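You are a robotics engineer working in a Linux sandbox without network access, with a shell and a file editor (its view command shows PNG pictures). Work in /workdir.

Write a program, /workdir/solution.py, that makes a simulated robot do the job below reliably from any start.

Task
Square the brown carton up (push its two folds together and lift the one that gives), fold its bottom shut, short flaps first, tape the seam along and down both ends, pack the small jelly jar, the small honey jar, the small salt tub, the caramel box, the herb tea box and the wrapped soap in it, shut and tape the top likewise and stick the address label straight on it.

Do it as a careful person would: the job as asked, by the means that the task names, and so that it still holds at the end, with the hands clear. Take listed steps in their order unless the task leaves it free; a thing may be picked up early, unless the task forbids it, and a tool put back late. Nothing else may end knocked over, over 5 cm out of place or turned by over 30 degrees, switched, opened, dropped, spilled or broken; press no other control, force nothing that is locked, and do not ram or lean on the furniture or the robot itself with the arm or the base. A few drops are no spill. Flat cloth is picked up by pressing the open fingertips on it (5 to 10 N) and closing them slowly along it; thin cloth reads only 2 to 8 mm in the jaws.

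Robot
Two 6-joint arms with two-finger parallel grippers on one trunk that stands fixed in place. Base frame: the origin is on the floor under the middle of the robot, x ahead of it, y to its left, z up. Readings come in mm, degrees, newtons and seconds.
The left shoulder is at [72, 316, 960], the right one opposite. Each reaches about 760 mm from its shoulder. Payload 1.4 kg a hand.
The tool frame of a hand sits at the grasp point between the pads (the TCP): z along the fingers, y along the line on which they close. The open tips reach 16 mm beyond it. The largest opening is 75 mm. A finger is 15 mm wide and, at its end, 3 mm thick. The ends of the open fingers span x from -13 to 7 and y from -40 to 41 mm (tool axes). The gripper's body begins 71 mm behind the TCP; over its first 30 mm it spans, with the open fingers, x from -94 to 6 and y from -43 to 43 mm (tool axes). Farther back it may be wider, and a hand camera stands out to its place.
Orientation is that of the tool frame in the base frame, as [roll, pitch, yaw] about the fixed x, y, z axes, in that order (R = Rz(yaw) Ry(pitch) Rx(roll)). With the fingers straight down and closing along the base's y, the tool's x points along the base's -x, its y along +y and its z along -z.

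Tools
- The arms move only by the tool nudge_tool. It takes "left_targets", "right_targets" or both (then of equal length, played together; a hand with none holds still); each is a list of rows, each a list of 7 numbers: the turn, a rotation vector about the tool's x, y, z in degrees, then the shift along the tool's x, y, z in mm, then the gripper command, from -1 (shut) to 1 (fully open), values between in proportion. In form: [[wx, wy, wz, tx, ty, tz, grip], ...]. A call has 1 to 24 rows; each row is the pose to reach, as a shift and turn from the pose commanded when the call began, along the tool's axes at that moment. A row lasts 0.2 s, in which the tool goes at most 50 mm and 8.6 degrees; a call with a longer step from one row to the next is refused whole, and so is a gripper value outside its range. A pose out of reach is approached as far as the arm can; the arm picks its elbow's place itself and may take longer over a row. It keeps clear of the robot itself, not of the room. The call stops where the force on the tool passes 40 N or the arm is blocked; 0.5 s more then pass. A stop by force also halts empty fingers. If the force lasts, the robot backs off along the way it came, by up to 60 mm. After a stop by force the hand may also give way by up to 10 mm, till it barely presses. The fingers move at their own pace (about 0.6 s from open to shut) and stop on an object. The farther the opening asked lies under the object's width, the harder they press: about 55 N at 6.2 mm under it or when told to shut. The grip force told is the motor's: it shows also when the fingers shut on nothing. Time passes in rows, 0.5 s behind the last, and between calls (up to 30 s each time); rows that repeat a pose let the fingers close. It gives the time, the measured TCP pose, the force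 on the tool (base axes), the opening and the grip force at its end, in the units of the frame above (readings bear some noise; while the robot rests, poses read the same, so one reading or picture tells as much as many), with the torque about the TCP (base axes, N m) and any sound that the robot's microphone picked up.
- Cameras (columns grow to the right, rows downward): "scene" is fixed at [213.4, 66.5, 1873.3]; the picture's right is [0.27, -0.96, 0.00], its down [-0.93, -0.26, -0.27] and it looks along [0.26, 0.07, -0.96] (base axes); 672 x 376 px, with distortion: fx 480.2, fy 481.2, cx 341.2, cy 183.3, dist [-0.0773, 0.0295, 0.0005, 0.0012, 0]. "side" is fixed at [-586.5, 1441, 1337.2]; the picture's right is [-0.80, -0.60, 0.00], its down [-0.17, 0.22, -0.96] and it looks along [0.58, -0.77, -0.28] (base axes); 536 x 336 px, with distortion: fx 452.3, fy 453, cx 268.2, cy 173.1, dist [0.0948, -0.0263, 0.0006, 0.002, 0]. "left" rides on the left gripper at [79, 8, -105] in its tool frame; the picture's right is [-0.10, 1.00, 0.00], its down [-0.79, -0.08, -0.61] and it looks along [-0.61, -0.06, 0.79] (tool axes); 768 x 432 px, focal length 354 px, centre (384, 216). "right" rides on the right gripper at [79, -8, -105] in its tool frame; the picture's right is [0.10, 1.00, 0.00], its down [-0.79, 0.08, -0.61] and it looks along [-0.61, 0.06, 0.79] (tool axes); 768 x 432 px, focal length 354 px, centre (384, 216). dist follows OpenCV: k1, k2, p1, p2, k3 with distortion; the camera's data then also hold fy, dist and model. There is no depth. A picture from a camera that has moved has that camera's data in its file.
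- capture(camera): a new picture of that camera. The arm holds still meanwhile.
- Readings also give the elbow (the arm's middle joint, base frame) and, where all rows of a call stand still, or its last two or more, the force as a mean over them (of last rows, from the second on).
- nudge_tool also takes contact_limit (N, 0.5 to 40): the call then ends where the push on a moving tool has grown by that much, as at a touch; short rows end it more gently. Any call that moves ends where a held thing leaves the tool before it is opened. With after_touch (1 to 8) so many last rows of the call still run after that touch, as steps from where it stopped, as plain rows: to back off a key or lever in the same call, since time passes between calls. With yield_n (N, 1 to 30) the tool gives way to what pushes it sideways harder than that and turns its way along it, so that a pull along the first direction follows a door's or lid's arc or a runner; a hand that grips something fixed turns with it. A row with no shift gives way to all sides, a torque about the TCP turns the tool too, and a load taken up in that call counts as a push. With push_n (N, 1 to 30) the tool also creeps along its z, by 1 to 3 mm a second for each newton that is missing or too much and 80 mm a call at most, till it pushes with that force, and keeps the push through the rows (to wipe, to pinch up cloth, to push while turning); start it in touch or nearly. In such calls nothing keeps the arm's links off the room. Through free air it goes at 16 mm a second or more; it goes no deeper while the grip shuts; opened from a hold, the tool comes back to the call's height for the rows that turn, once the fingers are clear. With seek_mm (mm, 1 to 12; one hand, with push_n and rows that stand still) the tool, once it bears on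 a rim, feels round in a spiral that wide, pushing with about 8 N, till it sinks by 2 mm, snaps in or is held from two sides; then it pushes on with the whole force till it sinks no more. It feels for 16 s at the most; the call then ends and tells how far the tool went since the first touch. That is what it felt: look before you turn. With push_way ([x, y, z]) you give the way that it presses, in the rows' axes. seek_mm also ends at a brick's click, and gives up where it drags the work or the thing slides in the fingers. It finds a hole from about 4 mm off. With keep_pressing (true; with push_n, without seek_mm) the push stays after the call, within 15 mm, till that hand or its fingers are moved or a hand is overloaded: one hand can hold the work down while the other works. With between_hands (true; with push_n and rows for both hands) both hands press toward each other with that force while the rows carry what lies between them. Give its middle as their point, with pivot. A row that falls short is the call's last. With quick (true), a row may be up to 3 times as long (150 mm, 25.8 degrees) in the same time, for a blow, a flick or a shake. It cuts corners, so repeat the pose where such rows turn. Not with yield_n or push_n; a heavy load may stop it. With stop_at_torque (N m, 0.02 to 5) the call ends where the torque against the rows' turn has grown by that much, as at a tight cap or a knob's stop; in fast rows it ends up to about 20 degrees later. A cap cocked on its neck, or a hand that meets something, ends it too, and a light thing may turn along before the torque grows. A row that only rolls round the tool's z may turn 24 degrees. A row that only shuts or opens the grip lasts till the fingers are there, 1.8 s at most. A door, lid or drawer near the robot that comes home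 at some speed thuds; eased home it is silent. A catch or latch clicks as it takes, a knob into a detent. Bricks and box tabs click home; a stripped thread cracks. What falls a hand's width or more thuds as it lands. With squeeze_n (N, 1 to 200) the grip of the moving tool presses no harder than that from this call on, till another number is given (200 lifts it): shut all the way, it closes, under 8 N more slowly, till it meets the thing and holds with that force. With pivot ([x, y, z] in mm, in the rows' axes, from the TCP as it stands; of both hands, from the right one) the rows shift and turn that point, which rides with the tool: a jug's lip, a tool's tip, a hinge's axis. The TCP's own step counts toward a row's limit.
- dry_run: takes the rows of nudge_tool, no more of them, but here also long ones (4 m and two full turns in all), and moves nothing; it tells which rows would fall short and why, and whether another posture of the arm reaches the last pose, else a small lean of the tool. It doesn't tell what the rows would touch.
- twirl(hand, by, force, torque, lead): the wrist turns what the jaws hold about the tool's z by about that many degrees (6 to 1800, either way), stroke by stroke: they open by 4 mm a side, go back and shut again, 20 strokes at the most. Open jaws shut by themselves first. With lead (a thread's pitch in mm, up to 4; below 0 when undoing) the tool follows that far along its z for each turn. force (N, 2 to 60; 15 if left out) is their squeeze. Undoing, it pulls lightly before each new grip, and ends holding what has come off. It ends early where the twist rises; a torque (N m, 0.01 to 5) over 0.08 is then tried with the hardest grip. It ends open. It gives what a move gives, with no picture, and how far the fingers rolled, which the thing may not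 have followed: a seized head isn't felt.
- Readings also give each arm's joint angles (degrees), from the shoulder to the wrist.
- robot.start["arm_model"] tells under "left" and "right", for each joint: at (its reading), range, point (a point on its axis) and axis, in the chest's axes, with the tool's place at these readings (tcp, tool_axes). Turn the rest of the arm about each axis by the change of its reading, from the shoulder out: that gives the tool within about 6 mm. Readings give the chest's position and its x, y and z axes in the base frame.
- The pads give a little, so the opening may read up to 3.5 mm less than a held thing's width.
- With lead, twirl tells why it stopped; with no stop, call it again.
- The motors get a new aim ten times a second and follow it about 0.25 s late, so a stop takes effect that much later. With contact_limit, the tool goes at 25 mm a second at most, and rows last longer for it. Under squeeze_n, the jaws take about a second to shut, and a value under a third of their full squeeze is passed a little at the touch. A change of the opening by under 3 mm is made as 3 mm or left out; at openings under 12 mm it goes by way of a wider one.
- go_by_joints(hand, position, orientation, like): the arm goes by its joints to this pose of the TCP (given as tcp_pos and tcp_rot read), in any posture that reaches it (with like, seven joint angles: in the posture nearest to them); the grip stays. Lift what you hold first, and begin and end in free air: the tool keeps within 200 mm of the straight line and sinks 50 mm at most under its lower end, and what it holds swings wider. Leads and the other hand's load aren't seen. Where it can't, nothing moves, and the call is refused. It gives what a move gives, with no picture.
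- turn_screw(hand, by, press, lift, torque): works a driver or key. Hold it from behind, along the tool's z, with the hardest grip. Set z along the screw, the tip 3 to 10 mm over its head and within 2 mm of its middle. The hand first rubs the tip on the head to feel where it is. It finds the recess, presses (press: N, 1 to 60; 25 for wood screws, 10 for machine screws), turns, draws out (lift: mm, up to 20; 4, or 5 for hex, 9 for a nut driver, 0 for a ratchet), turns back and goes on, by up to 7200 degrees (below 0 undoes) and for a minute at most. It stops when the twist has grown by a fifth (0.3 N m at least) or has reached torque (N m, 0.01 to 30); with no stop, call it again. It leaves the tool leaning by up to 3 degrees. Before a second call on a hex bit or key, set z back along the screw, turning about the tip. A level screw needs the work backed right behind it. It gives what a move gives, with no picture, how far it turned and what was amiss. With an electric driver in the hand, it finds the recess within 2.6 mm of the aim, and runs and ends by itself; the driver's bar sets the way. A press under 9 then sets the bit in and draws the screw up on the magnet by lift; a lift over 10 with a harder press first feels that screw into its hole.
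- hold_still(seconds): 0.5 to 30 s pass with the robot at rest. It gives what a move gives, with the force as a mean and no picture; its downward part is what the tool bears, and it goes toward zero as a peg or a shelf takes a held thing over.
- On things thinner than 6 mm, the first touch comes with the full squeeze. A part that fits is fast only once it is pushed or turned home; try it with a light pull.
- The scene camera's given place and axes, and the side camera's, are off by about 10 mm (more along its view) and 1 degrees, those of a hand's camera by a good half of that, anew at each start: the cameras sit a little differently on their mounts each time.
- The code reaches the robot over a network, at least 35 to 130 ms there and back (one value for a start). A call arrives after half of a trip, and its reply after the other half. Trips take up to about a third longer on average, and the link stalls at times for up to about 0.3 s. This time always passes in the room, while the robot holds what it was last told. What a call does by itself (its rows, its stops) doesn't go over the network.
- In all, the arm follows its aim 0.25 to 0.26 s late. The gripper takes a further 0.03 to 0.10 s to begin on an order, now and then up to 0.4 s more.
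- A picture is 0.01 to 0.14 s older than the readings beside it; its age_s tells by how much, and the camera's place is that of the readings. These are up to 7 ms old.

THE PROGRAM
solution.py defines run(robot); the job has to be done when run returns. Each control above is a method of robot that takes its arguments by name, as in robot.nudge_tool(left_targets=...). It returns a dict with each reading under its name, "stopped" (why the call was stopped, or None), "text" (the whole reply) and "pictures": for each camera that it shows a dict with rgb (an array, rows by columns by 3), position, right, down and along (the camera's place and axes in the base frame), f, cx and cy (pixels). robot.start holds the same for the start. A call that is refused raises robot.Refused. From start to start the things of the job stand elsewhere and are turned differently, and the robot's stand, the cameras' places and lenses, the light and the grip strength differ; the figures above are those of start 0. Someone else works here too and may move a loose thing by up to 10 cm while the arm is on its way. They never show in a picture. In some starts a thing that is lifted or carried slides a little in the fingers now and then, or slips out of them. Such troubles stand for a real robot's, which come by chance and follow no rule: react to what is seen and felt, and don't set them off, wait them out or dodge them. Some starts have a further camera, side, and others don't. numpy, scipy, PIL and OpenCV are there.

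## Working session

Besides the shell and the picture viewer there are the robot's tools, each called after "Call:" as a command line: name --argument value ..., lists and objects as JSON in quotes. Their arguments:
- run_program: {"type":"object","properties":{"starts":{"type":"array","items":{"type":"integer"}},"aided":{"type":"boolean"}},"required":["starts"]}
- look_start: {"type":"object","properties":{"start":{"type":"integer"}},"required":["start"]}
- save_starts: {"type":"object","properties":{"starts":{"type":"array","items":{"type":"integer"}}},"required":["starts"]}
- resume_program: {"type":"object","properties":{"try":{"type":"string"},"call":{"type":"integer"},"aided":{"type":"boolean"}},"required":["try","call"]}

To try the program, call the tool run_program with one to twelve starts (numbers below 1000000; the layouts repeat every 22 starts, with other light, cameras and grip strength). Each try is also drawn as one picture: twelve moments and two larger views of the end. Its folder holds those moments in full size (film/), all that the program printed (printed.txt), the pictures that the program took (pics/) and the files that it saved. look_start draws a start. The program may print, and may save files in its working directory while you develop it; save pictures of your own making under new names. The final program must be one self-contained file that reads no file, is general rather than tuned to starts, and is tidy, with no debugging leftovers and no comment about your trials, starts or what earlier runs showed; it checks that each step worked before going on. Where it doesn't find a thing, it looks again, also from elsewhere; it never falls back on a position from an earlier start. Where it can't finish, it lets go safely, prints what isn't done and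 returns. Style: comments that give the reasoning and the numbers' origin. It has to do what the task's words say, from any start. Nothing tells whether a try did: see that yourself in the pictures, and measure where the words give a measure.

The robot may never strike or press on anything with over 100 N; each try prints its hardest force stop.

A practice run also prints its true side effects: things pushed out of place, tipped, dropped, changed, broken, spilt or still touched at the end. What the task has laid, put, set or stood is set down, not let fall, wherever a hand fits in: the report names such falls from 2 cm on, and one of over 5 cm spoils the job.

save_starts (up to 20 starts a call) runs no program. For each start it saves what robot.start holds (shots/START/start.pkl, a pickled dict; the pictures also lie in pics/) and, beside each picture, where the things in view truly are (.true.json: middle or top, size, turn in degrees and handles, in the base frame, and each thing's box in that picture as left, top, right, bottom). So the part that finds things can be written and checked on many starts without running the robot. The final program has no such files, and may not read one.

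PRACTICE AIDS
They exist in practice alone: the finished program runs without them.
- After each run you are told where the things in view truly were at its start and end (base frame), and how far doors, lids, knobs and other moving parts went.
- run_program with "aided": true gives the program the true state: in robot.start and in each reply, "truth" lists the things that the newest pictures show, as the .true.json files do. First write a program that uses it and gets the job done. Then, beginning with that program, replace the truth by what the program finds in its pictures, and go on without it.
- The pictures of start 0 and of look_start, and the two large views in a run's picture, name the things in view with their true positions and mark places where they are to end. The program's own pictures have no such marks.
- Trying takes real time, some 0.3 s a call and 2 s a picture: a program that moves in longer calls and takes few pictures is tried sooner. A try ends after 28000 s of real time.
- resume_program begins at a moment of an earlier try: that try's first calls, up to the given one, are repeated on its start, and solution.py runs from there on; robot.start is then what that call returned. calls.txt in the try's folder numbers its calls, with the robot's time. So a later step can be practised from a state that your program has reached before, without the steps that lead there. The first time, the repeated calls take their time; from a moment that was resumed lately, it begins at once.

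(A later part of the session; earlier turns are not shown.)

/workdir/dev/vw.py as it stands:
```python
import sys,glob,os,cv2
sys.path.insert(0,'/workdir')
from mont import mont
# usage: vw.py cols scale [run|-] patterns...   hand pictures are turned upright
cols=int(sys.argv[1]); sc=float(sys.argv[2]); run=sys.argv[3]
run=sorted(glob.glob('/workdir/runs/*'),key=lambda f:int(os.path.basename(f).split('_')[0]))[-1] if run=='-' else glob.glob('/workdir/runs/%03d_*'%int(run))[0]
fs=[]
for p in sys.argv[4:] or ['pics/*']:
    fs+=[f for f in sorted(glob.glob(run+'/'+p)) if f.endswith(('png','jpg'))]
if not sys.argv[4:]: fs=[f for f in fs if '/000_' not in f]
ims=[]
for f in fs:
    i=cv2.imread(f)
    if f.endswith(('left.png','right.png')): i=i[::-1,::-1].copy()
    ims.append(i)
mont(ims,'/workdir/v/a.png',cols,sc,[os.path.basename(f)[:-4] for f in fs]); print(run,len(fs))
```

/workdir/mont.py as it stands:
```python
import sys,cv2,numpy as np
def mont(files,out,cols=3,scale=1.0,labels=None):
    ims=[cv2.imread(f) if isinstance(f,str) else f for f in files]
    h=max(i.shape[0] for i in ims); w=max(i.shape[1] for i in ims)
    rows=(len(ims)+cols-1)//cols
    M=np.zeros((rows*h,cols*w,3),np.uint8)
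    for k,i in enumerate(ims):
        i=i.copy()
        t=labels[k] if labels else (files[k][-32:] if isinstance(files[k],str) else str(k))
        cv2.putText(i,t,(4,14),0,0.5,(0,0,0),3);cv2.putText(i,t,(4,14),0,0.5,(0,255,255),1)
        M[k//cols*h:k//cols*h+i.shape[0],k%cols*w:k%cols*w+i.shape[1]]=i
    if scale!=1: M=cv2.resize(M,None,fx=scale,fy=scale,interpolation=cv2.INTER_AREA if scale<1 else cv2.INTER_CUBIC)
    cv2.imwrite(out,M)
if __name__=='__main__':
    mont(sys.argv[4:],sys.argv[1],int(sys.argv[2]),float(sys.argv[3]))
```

Call:
run_program --starts '[0]' --aided true

```text
start 0: the program ran to its end; ended at 37 s after 29 calls; force stops 0; side effects: parcel label feed is still touched; picture: runs/011_start0/film.png
truly, at the start (base frame, mm): brown carton middle [485.0, 175.0, 722.0], turned -90.0 degrees; small jelly jar middle [340.0, 425.0, 751.0], turned -107.0 degrees; brown carton inside top [440.0, 175.0, 798.0], turned -90.0 degrees; small honey jar middle [504.0, 555.0, 751.0], turned -140.0 degrees; small salt tub middle [410.0, 564.0, 750.0], turned 30.0 degrees; caramel box middle [331.0, -255.0, 750.0], turned 83.0 degrees; herb tea box middle [400.0, -237.0, 752.0], turned -87.0 degrees; wrapped soap middle [400.0, -404.0, 737.0], turned -46.0 degrees; address label middle [555.0, 435.0, 795.0], turned -90.0 degrees; brown carton back bottom flap middle [396.0, 25.0, 731.0], turned to 0.0 degrees (shut 90.0, open 0.0); brown carton back wall middle [485.0, 25.0, 731.0], turned to 178.0 degrees (shut 90.0, open 0.0); brown carton front bottom flap middle [396.0, 175.0, 722.0], turned to 0.0 degrees (shut 90.0, open 0.0); brown carton left bottom flap middle [400.0, 210.0, 728.0], turned to 0.0 degrees (shut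 90.0, open 0.0); brown carton back top flap middle [574.0, 25.0, 731.0], turned to 0.0 degrees (shut 90.0, open 0.0); brown carton left wall middle [485.0, 210.0, 728.0], turned to 2.0 degrees (shut 90.0, open 0.0); brown carton front top flap middle [574.0, 175.0, 722.0], turned to 0.0 degrees (shut 90.0, open 0.0)
truly, at the end (base frame, mm): brown carton middle [484.0, 197.0, 722.0], turned -89.0 degrees; small jelly jar middle [340.0, 425.0, 751.0], turned -107.0 degrees; brown carton inside top [440.0, 196.0, 798.0], turned -89.0 degrees; small honey jar middle [504.0, 555.0, 751.0], turned -140.0 degrees; small salt tub middle [410.0, 564.0, 750.0], turned 30.0 degrees; caramel box middle [331.0, -255.0, 750.0], turned 83.0 degrees; herb tea box middle [400.0, -237.0, 752.0], turned -87.0 degrees; wrapped soap middle [400.0, -404.0, 737.0], turned -46.0 degrees; address label middle [555.0, 435.0, 795.0], turned -90.0 degrees; brown carton left wall middle [484.0, 232.0, 728.0], turned to 2.0 degrees (shut 90.0, open 0.0); brown carton left top flap middle [569.0, 233.0, 728.0], turned to 0.0 degrees (shut 90.0, open 0.0); brown carton left bottom flap middle [399.0, 231.0, 728.0], turned to 0.0 degrees (shut 90.0, open 0.0); brown carton front top flap middle [573.0, 198.0, 722.0], turned to 0.0 degrees (shut 90.0, open 0.0); brown carton front bottom flap middle [395.0, 196.0, 722.0], turned to 0.0 degrees (shut 90.0, open 0.0); label feeder middle [581.0, 435.0, 757.0], turned -90.0 degrees; brown carton back wall middle [486.0, 47.0, 731.0], turned to 178.0 degrees (shut 90.0, open 0.0)
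truly, parts that move: brown carton back bottom flap turns from 90 (shut) to 0 (open) degrees: 0 at the start, 0 to 0 on the way, 0 at the end; brown carton back wall turns from 90 (shut) to 0 (open) degrees: 178 at the start, 178 to 178 on the way, 178 at the end; brown carton front bottom flap turns from 90 (shut) to 0 (open) degrees: 0 at the start, 0 to 0 on the way, 0 at the end; brown carton left bottom flap turns from 90 (shut) to 0 (open) degrees: 0 at the start, 0 to 0 on the way, 0 at the end; brown carton back top flap turns from 90 (shut) to 0 (open) degrees: 0 at the start, 0 to 0 on the way, 0 at the end; brown carton left wall turns from 90 (shut) to 0 (open) degrees: 2 at the start, 2 to 2 on the way, 2 at the end; brown carton front top flap turns from 90 (shut) to 0 (open) degrees: 0 at the start, 0 to 0 on the way, 0 at the end; brown carton left top flap turns from 90 (shut) to 0 (open) degrees: 0 at the start, 0 to 0 on the way, 0 at the end
#3 l p[483 310 762] err[ 1 1 27] 1deg felt[ 0.7 -3.1 -6.3] gap 0.0
#4 r p[485 -73 752] err[ 3 -3 2] 0deg felt[ 0.4 1.5 -2.3] gap 75.0
#5 l p[486 306 763] err[ 4 9 30] 2deg felt[ 1  -9.4 -11.5] gap 0.0
#6 r p[484 -32 759] err[ 2 23 10] 5deg felt[-0.1 1.8 -1.7] gap 75.0
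      c inside [440, 195, 799, -89.0, None]; c left wall 2.0; c back wall 178.0;
CKPT touch call 8
#9 r p[483 -28 781] err[ 1 27 8] 5deg felt[-0  0.2 1.6] gap 75.0
      c inside [440, 196, 798, -89.0, None]; c right wall 2.0; c left wall 2.0; c back wall 178.0;
#11 r p[480 -21 805] err[-2 27 5] 5deg felt[-0.2 -0.4 2.4] gap 75.0
      c inside [440, 196, 798, -89.0, None]; c left wall 2.0; c right wall 2.0; c back wall 178.0;
#14 r p[481  7 856] err[-1 29 12] 6deg felt[-0.6 -0 -1.2] gap 75.0
      c inside [440, 196, 798, -89.0, None]; c left wall 2.0; c right wall 2.0; c back wall 178.0;
  LIMIT right -18 [29.2 73.6 13.5 83.1 72.5 29.2]
#16 r p[451 32 846] err[-31 13 -32] 7deg felt[ 0.1 -0.1 -0.4] gap 75.0
      c inside [440, 196, 798, -89.0, None]; c left wall 2.0; c back wall 178.0; c right wall 2.0;
  LIMIT right -47 [33.6 72.6 13.5 82.8 73.3 33.7]
#19 r p[431 63 855] err[-51 -5 -41] 7deg felt[ 0.7 0.6 -0.2] gap 75.0
      c inside [440, 196, 798, -89.0, None]; c left wall 2.0; c back wall 178.0;
  LIMIT right -61 [35.8 72.8 13.5 81.9 73.7 35.9]
#21 r p[426 84 864] err[-56 -10 -34] 5deg felt[ 1.3 2.1 -3.7] gap 75.0
      c inside [440, 196, 798, -89.0, None]; c left wall 2.0; c back wall 178.0;
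  LIMIT right -75 [37.9 73.5 13.5 80.7 74.2 38. ]
#24 r p[413 96 846] err[-69 -25 -49] 6deg felt[-0.2 -0.1 -0.3] gap 75.0
      c inside [440, 196, 798, -89.0, None]; c left wall 2.0; c back wall 178.0;
#26 l p[486 306 763] err[ 4 8 30] 2deg felt[ 1  -9.3 -11.5] gap 0.0
CKPT sq call 26
  LIMIT right -47 [28.4 64.5 13.5 92.5 72.3 28.3]
#27 r p[456 -1 916] err[-26 -11 -52] 3deg felt[ 1.1 -0.6 2 ] gap 75.0
      c inside [440, 196, 798, -89.0, None]; c left wall 2.0; c left T 0.0; c left B 0.0; c front T 0.0; c front B 0.0; c back wall 178.0;
      c left wall 2.0; c back wall 178.0;
```

```bash
cd /workdir; python3 dev/vw.py 4 0.62 -
```

```text
/workdir/runs/011_start0 14
```

View /workdir/v/a.png

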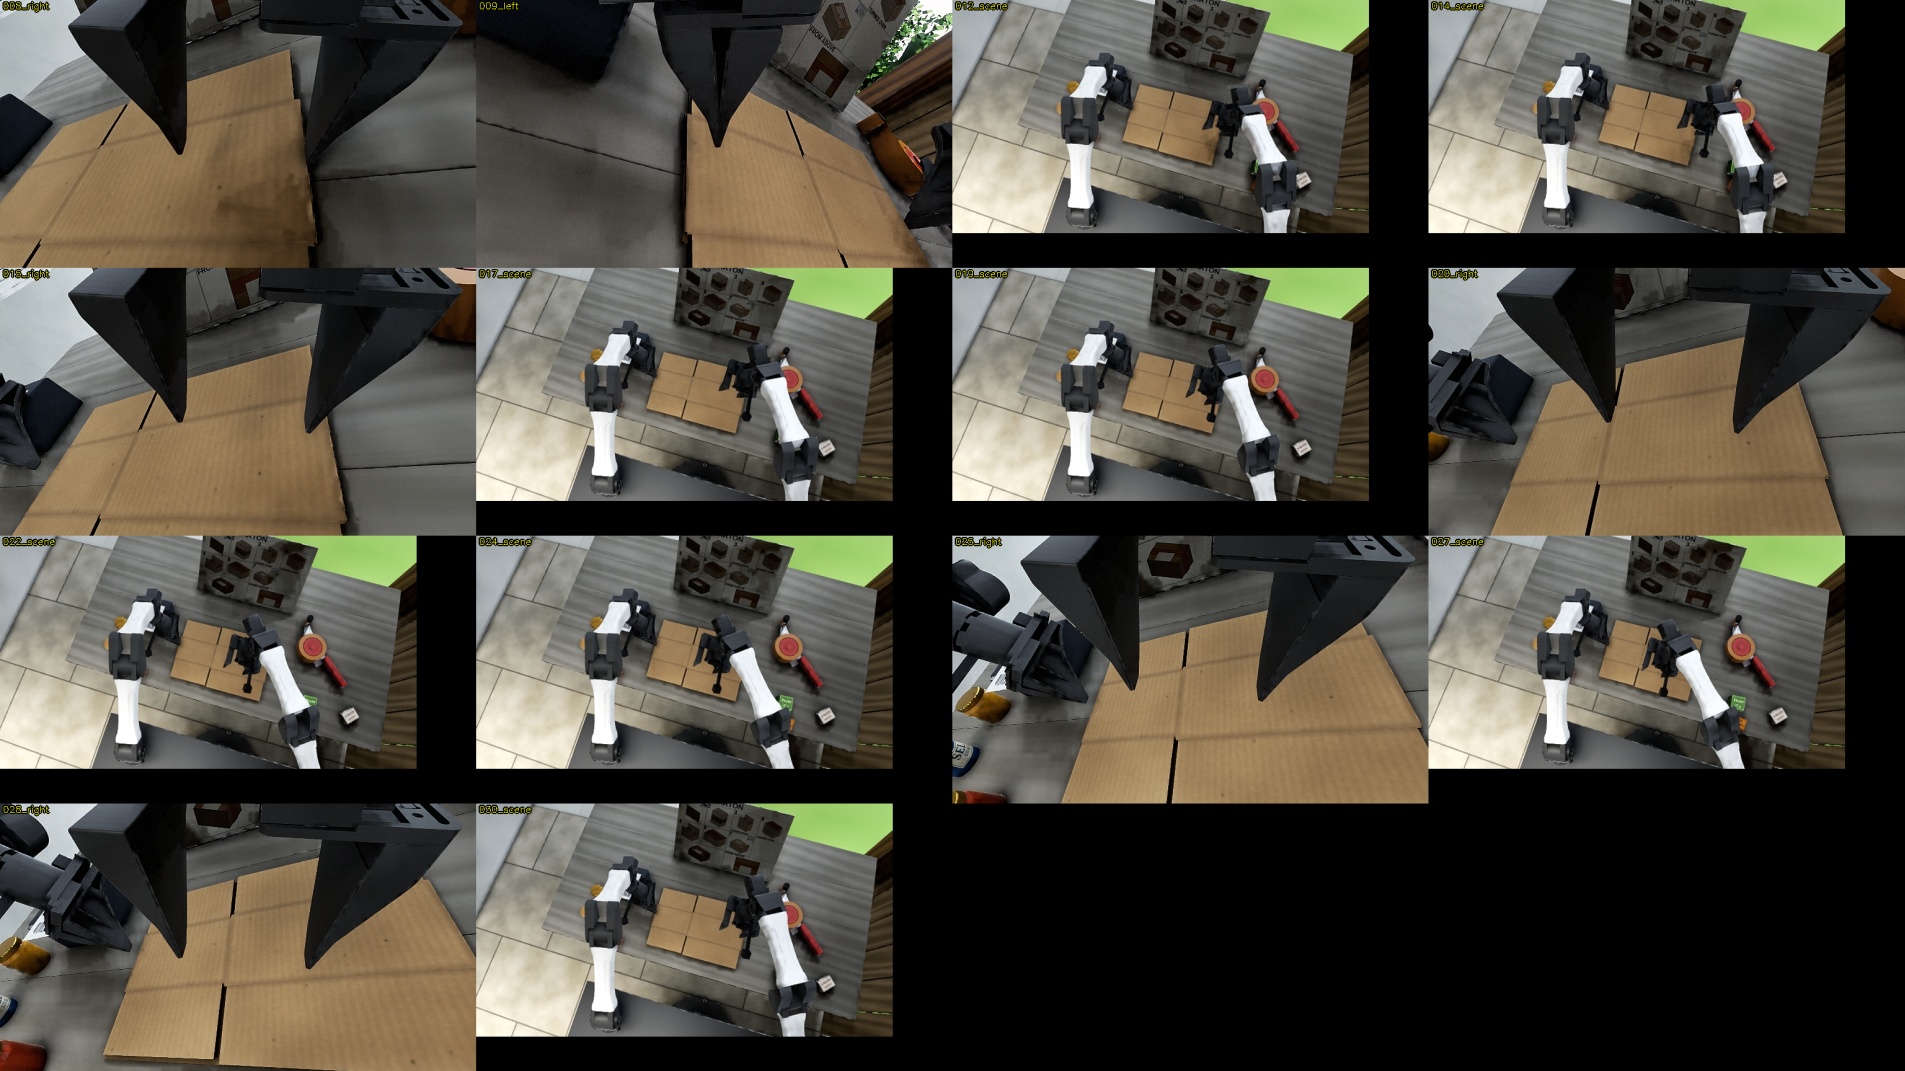

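```bash
cd /workdir; ls; ls dev runs; cat dev/kin.py
```

```text
chk.py
dev
mont.py
pics
runs
shots
solution.py
start0
v
dev:
__pycache__
cal1.py
cal2.py
cal_start0.pkl
cal_start17.pkl
cam.py
core.py
ex.py
id1.py
id2.py
id3.py
kin.py
lib.py
pnp1.py
s1.py
s2.py
vw.py

runs:
003_start0
004_start0
005_start0
006_start0
007_start0
008_start0
009_start0
009_start17
010_start0
011_start0
import numpy as np
from scipy.spatial.transform import Rotation as Rot
np.set_printoptions(precision=1,suppress=True,linewidth=160)
SIDE={'left':-1.0,'right':1.0}
BASE={'left':np.array([60.,300.,960.]),'right':np.array([60.,-300.,960.])}
L0,L1,L2,L3,BEND=20.0,264.0,252.2,74.0,13.77
TOOL=np.array([44.0,0,166.3])
QLO=np.array([-148,-88,2,-88,2,-118.]); QHI=np.array([173,118,175,88,178,118.])
X,Y,Z=np.eye(3)
def V(*a): return np.array(a,float)
def unit(v):
    v=np.asarray(v,float); return v/np.linalg.norm(v)
def rot(axis,deg): return Rot.from_rotvec(unit(axis)*np.radians(deg)).as_matrix()
def cosd(a): return np.cos(np.radians(a))
def sind(a): return np.sin(np.radians(a))
def wrap(a): return (a+180)%360-180
def fk(h,q,links=False):
    s=SIDE[h]; az=s*q[0]
    u=V(cosd(az),sind(az),0); n=V(-sind(az),cosd(az),0)
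    d=lambda e: cosd(e)*u+sind(e)*Z
    S=BASE[h]+L0*u; E=S+L1*d(90-q[1]); P=E+L2*d(90-q[1]-q[2]+BEND)
    dd=d(90-q[1]-q[2]-q[3]); W=P+L3*dd
    R=np.c_[np.cross(n,dd),n,dd]@rot(X,s*(q[4]-90))@rot(Z,s*q[5])
    if links: return S,E,P,W,W+R@TOOL,R
    return W+R@TOOL,R
def ik(h,p,R):
    """returns q, margin (deg; <0 infeasible)"""
    s=SIDE[h]; W=p-R@TOOL; w=W-BASE[h]
    az=np.degrees(np.arctan2(w[1],w[0]))
    u=V(cosd(az),sind(az),0); n=V(-sind(az),cosd(az),0)
    z=R[:,2]; e=np.degrees(np.arctan2(z[2],z@u))
    if e>90: e-=360
    dd=cosd(e)*u+sind(e)*Z
    M=np.c_[np.cross(n,dd),n,dd].T@R
    a5=np.degrees(np.arctan2(-M[1,2],M[2,2])); a6=np.degrees(np.arctan2(-M[0,1],M[0,0]))
    r=w@u-L0-L3*cosd(e); hh=w[2]-L3*sind(e); D=np.hypot(r,hh)
    c=(D*D-L1*L1-L2*L2)/(2*L1*L2)
    over=max(0,D-L1-L2)
    b=np.degrees(np.arccos(np.clip(c,-1,1)))
    e1=np.degrees(np.arctan2(hh,r)+np.arctan2(L2*sind(b),L1+L2*cosd(b)))
    q2=90-e1; q3=b+BEND; q4=wrap(90-q2-q3-e)
    q=V(s*az,q2,q3,q4,90+s*a5,s*a6)
    m=min((q-QLO).min(),(QHI-q).min(),b-12-over)
    return q,m
def frame(z,x=None,y=None):
    z=unit(z)
    if x is not None:
        x=np.asarray(x,float); x=unit(x-z*(x@z)); return np.c_[x,np.cross(z,x),z]
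    y=np.asarray(y,float); y=unit(y-z*(y@z)); return np.c_[np.cross(y,z),y,z]
```

```bash
cd /workdir; cat dev/core.py; cat dev/ex.py; cat solution.py
```

```text
import numpy as np, pickle, os
from kin import *
KP=V(80,80,80,10,10,10)
LAG=V(.25,.6,.55,.42,.42,.42)
def rv(x): return Rot.from_rotvec(np.radians(x)).as_matrix()
def rotvec(R): return np.degrees(Rot.from_matrix(R).as_rotvec())
def axes(h,q):
    s=SIDE[h]; S,E,P,W,T,R=fk(h,q,True); n=V(-sind(s*q[0]),cosd(s*q[0]),0)
    return np.array([s*Z,n,n,n,s*(R@rot(Z,-s*q[5]))[:,0],s*R[:,2]]),np.array([BASE[h],S,E,P,W,W]),T,R
def jac(h,q,pt):
    A,P,T,R=axes(h,q); return np.cross(A,(T+R@pt-P)/1000)     # 6x3: torque per N
def weight(h,q):
    A,P,T,R=axes(h,q); t=np.zeros(6)
    for m,c,n in ((1.2,(P[1]+P[2])/2,2),(1.0,(P[2]+P[3])/2,3),(.5,(P[3]+P[4])/2,4),(.8,P[4]+R@V(10,0,60),6)):
        t[:n]+=np.cross(A[:n],(c-P[:n])/1000)@V(0,0,-9.81*m)
    return t
class Arm:
    def __init__(s,b,h):
        s.b=b; s.h=h; s.off=np.zeros(6); s.flex=np.zeros(6); s.load=None; s.trim=np.zeros(6); s.lag=np.zeros(6)
        s.cam=np.zeros(6); s.grip=1.0; s.sync()
    def read(s):
        r=s.b.r; return np.array(r[s.h+'_tcp_pos'],float),Rot.from_euler('xyz',r[s.h+'_tcp_rot'],degrees=True).as_matrix()
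    def q(s): return ik(s.h,*s.read())[0]
    def sync(s):
        s.qc=s.q(); s.aim=s.pose(); s.push=None; s.trim=np.zeros(6); s.lag=np.zeros(6); s.qc=s.qc+s.ff(s.qc,None)
    def err(s,q): return s.off+s.flex*weight(s.h,q)
    def pose(s):
        q=s.q(); return fk(s.h,q+s.err(q))
    @property
    def p(s): return s.pose()[0]
    @property
    def R(s): return s.pose()[1]
    @property
    def gap(s): return s.b.r[s.h+'_finger_gap']
    def ff(s,q,push):
        t=np.zeros(6)
        if s.load: t+=jac(s.h,q,s.load[1])@V(0,0,s.load[0])
        if push is not None: t+=jac(s.h,q,push[1])@push[0]
        return np.degrees(t/KP)
    def felt(s,pt=V(0,0,12)):
        """force the hand exerts at tool point pt, from the joints' deflection"""
        q=s.q(); t=np.radians(s.qc-q-s.ff(q,None))*KP; w=1/(np.radians(LAG)*KP)
        return np.linalg.lstsq(jac(s.h,q,pt)*w[:,None],t*w,rcond=None)[0]
    def motor(s,p,R):
        q,m=ik(s.h,p,R); return q-s.err(q-s.off),m
    def plan(s,way,step=40,turn=7.5,n=None,joint=False,pt=V(0,0,0)):
        """way: [(p,R,grip,push)], None = keep; returns rows (q_true-motor, grip, push)"""
        p0,R0=s.aim; g0=s.grip; f0=s.push; out=[]
        for w in way:
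            w=list(w)+[None]*(4-len(w))
            R=R0 if w[1] is None else w[1]; p=p0+R0@pt-R@pt if w[0] is None else np.asarray(w[0],float)-R@pt; g=g0 if w[2] is None else w[2]
            f=f0 if w[3] is None else (np.asarray(w[3],float),pt if pt.any() else V(0,0,12))
            v=rotvec(R0.T@R); qa,qb=s.motor(p0,R0)[0],s.motor(p,R)[0]
            k=n or max(1,int(np.ceil(max(np.linalg.norm(p+R@pt-p0-R0@pt)/step,np.linalg.norm(p-p0)/step,np.linalg.norm(v)/turn,abs(qb-qa).max()/turn if joint else 0))))
            for i in range(1,k+1):
                t=i/k; Ri=R0@rv(v*t)
                q,m=(qa+(qb-qa)*t,s.motor(p,R)[1]) if joint else s.motor((p0+R0@pt)*(1-t)+(p+R@pt)*t-Ri@pt,Ri)
                if m<0 and i==k: print('  LIMIT',s.h,round(m),q)
                fi=None if f is None else ((f[0]*t+(0 if f0 is None else f0[0])*(1-t)),f[1])
                out.append((q,g,fi,(p,R)))
            p0,R0,g0,f0=p,R,g,f
        return out
class Bot:
    def __init__(s,robot):
        s.robot=robot; s.r=robot.start; s.n=0; s.verbose=True
        s.L=Arm(s,'left'); s.R=Arm(s,'right'); s.mem={}
    def call(s,name,**kw):
        r=getattr(s.robot,name)(**kw); s.n+=1
        if 'left_tcp_pos' in r: s.r=r
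        return r
    def snap(s,c): return s.call('capture',camera=c)['pictures'][c]
    def play(s,plans,tag=None,**kw):
        n=max(map(len,plans.values())); Q={}
        for a,P in plans.items():
            P=P+[P[-1]]*(n-len(P)); Q[a]=[]; last=a.motor(*a.aim)[0]
            for q,g,f,_ in P:
                a.lag=np.clip(a.lag+(q-last),-LAG,LAG); last=q
                c=np.clip(q+a.ff(q,f)+a.lag+a.trim,QLO+1.5,QHI-1.5); c[2]=max(c[2],BEND+8)
                Q[a].append((c,g))
            a.aim=P[-1][3]; a.push=P[-1][2]; a.grip=P[-1][1]
        rows={a:[] for a in Q}; prev={a:a.qc for a in Q}
        for i in range(n):
            k=1
            for a in Q:
                (p0,R0),(p1,R1)=fk(a.h,prev[a]),fk(a.h,Q[a][i][0])
                k=max(k,int(np.ceil(max(np.linalg.norm(p1-p0)/46,np.linalg.norm(rotvec(R0.T@R1))/8))))
            for a in Q:
                rows[a]+=[(prev[a]+(Q[a][i][0]-prev[a])*j/k,Q[a][i][1]) for j in range(1,k+1)]; prev[a]=Q[a][i][0]
        for i in range(0,len(next(iter(rows.values()))),24):
            args={}
            for a,P in rows.items():
                p0,R0=fk(a.h,a.qc); args[a.h+'_targets']=[]
                for q,g in P[i:i+24]:
                    p,R=fk(a.h,q); args[a.h+'_targets'].append([*map(float,rotvec(R0.T@R)),*map(float,R0.T@(p-p0)),float(g)])
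                a.qc=q
            r=s.call('nudge_tool',**args,**kw)
            extra=[l for l in r['text'].split('\n') if not l.startswith(('clock','left','right','chest'))]
            if extra: print('  TEXT',extra)
            if r['stopped']:
                for a in rows: a.sync()
                break
        if s.verbose and tag!='': 
            for a in plans: s.show(a,tag or '')
        return r
    def show(s,a,tag=''):
        p,R=a.pose()
        print(f"#{s.n} {tag} {a.h[0]} p{p.round()} err{(p-a.aim[0]).round()} {np.linalg.norm(rotvec(R@a.aim[1].T)):.0f}deg felt{a.felt(a.push[1] if a.push is not None else V(0,0,12))} gap {a.gap}".replace('. ',' ').replace('.]',']').replace('  ',' '))
    def move(s,a,p=None,R=None,g=None,f=None,tag=None,step=40,turn=7.5,joint=False,pt=V(0,0,0),n=None,**kw):
        return s.play({a:a.plan([(p,R,g,f)],step,turn,n,joint,pt)},tag,**kw)
    def move2(s,L,R,tag=None,step=40,turn=7.5,joint=False,pt=V(0,0,0),**kw):
        n=max(len(s.L.plan([L],step,turn,None,joint,pt)),len(s.R.plan([R],step,turn,None,joint,pt)))
        return s.play({s.L:s.L.plan([L],n=n,joint=joint,pt=pt),s.R:s.R.plan([R],n=n,joint=joint,pt=pt)},tag,**kw)
    def save(s,name):
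        pickle.dump((s.n,[{k:v for k,v in a.__dict__.items() if k!='b'} for a in (s.L,s.R)],s.mem),open(name+'.ck','wb')); print('CKPT',name,'call',s.n)
    def restore(s,run,name):
        s.n,A,s.mem=pickle.load(open(f'/workdir/runs/{run}/{name}.ck','rb'))
        s.L.__dict__.update(A[0]); s.R.__dict__.update(A[1])
CAM={'left':(V(79,8,-105),unit([-0.61,-0.06,0.79])),'right':(V(79,-8,-105),unit([-0.61,0.06,0.79]))}
from lib import look_pose,look_near,toolR,gunR,ROLLER
def tr(b,*keys):
    o=''
    for t in b.r.get('truth',[]):
        if any(k in t['name'] for k in keys):
            n=t['name'].replace('brown carton','c').replace(' flap','').replace('bottom','B').replace('top','T')
            o+=f" {n} {t['now'] if 'now' in t else [int(v) for v in t.get('centre',t.get('top'))]+[t.get('yaw'),t.get('tilt')]};"
    print('    ',o)
from core import *
def start(robot,run=None,ck=None,cal='start0'):
    b=Bot(robot)
    if run: b.restore(run,ck)
    else:
        C=pickle.load(open(f'/workdir/dev/cal_{cal}.pkl','rb'))
        for a in (b.L,b.R): x=C[a.h]; a.off=x[:6]; a.cam=x[6:12]; a.flex=x[12:]; a.sync()
    return b
def settle(b,a,n=2,tol=2.5,tag='settle'):
    for i in range(n):
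        if np.linalg.norm(a.p-a.aim[0])<tol: break
        a.trim=a.trim+a.motor(*a.aim)[0]-a.q(); b.move(a,tag='')
    b.show(a,tag)
def look(b,a,eye,at,lift=20,g=-1):
    b.move(a,*look_near(a.h,eye,at,lift),g,joint=True,tag=''); b.snap(a.h)
GAM=30; GRIP=V(45,0,-12); RPT=toolR(GAM).T@(ROLLER-GRIP)
def pick_gun(b):
    a=b.R; G=rot(Z,45); R=G@toolR(GAM); p=V(545,-319,749)+G@GRIP
    b.move(a,p+Z*120,R,1,joint=True); b.move(a,p+Z*40); b.move(a,p,step=10); settle(b,a); a.trim*=0
    b.move(a,g=-1,n=5); a.load=(4.3,toolR(GAM).T@(V(105,10,0)-GRIP)); b.move(a,p+Z*180,step=20)
def lean(az,deg,y):
    """tool pointing down, leaning its tips toward azimuth az by deg; closing axis near y"""
    return frame(V(cosd(az)*sind(deg),sind(az)*sind(deg),-cosd(deg)),y=y)
import sys; sys.path.insert(0,'/workdir/dev')
from ex import *
def run(robot):
    b=start(robot); L,R=b.L,b.R
    RL=lean(-90,35,Y); RR=lean(90,20,Y); pl=V(-3,0,16); pr=V(-3,-37.5,16)
    b.move(L,V(485,305,850),RL,-1,joint=True,pt=pl,tag=''); b.move(R,V(485,-100,850),RR,1,joint=True,pt=pr,tag='')
    b.move(L,V(485,300,722),pt=pl,step=20); b.move(R,V(485,-100,722),pt=pr,step=20)
    b.move(L,V(485,288,720),f=V(0,-4,-2),pt=pl,n=3);  b.move(R,V(485,-85,721),f=V(0,5,0),pt=pr,n=3)
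    b.snap('right'); b.snap('left'); tr(b,'wall','inside')
    b.save('touch')
    for th in (10,20,40,60,80,90,100):
        b.move(R,V(485,65-152*cosd(th),720+150*sind(th)),pt=pr,step=10); b.snap('scene'); tr(b,'wall','inside')
        if th in(20,60,90,100): b.snap('right')
    b.show(L); b.save('sq')
    b.move(R,V(485,-20,940),f=0*X,pt=pr,step=10); b.snap('scene'); tr(b,'wall','inside','flap')
    b.call('hold_still',seconds=10); tr(b,'wall')
```

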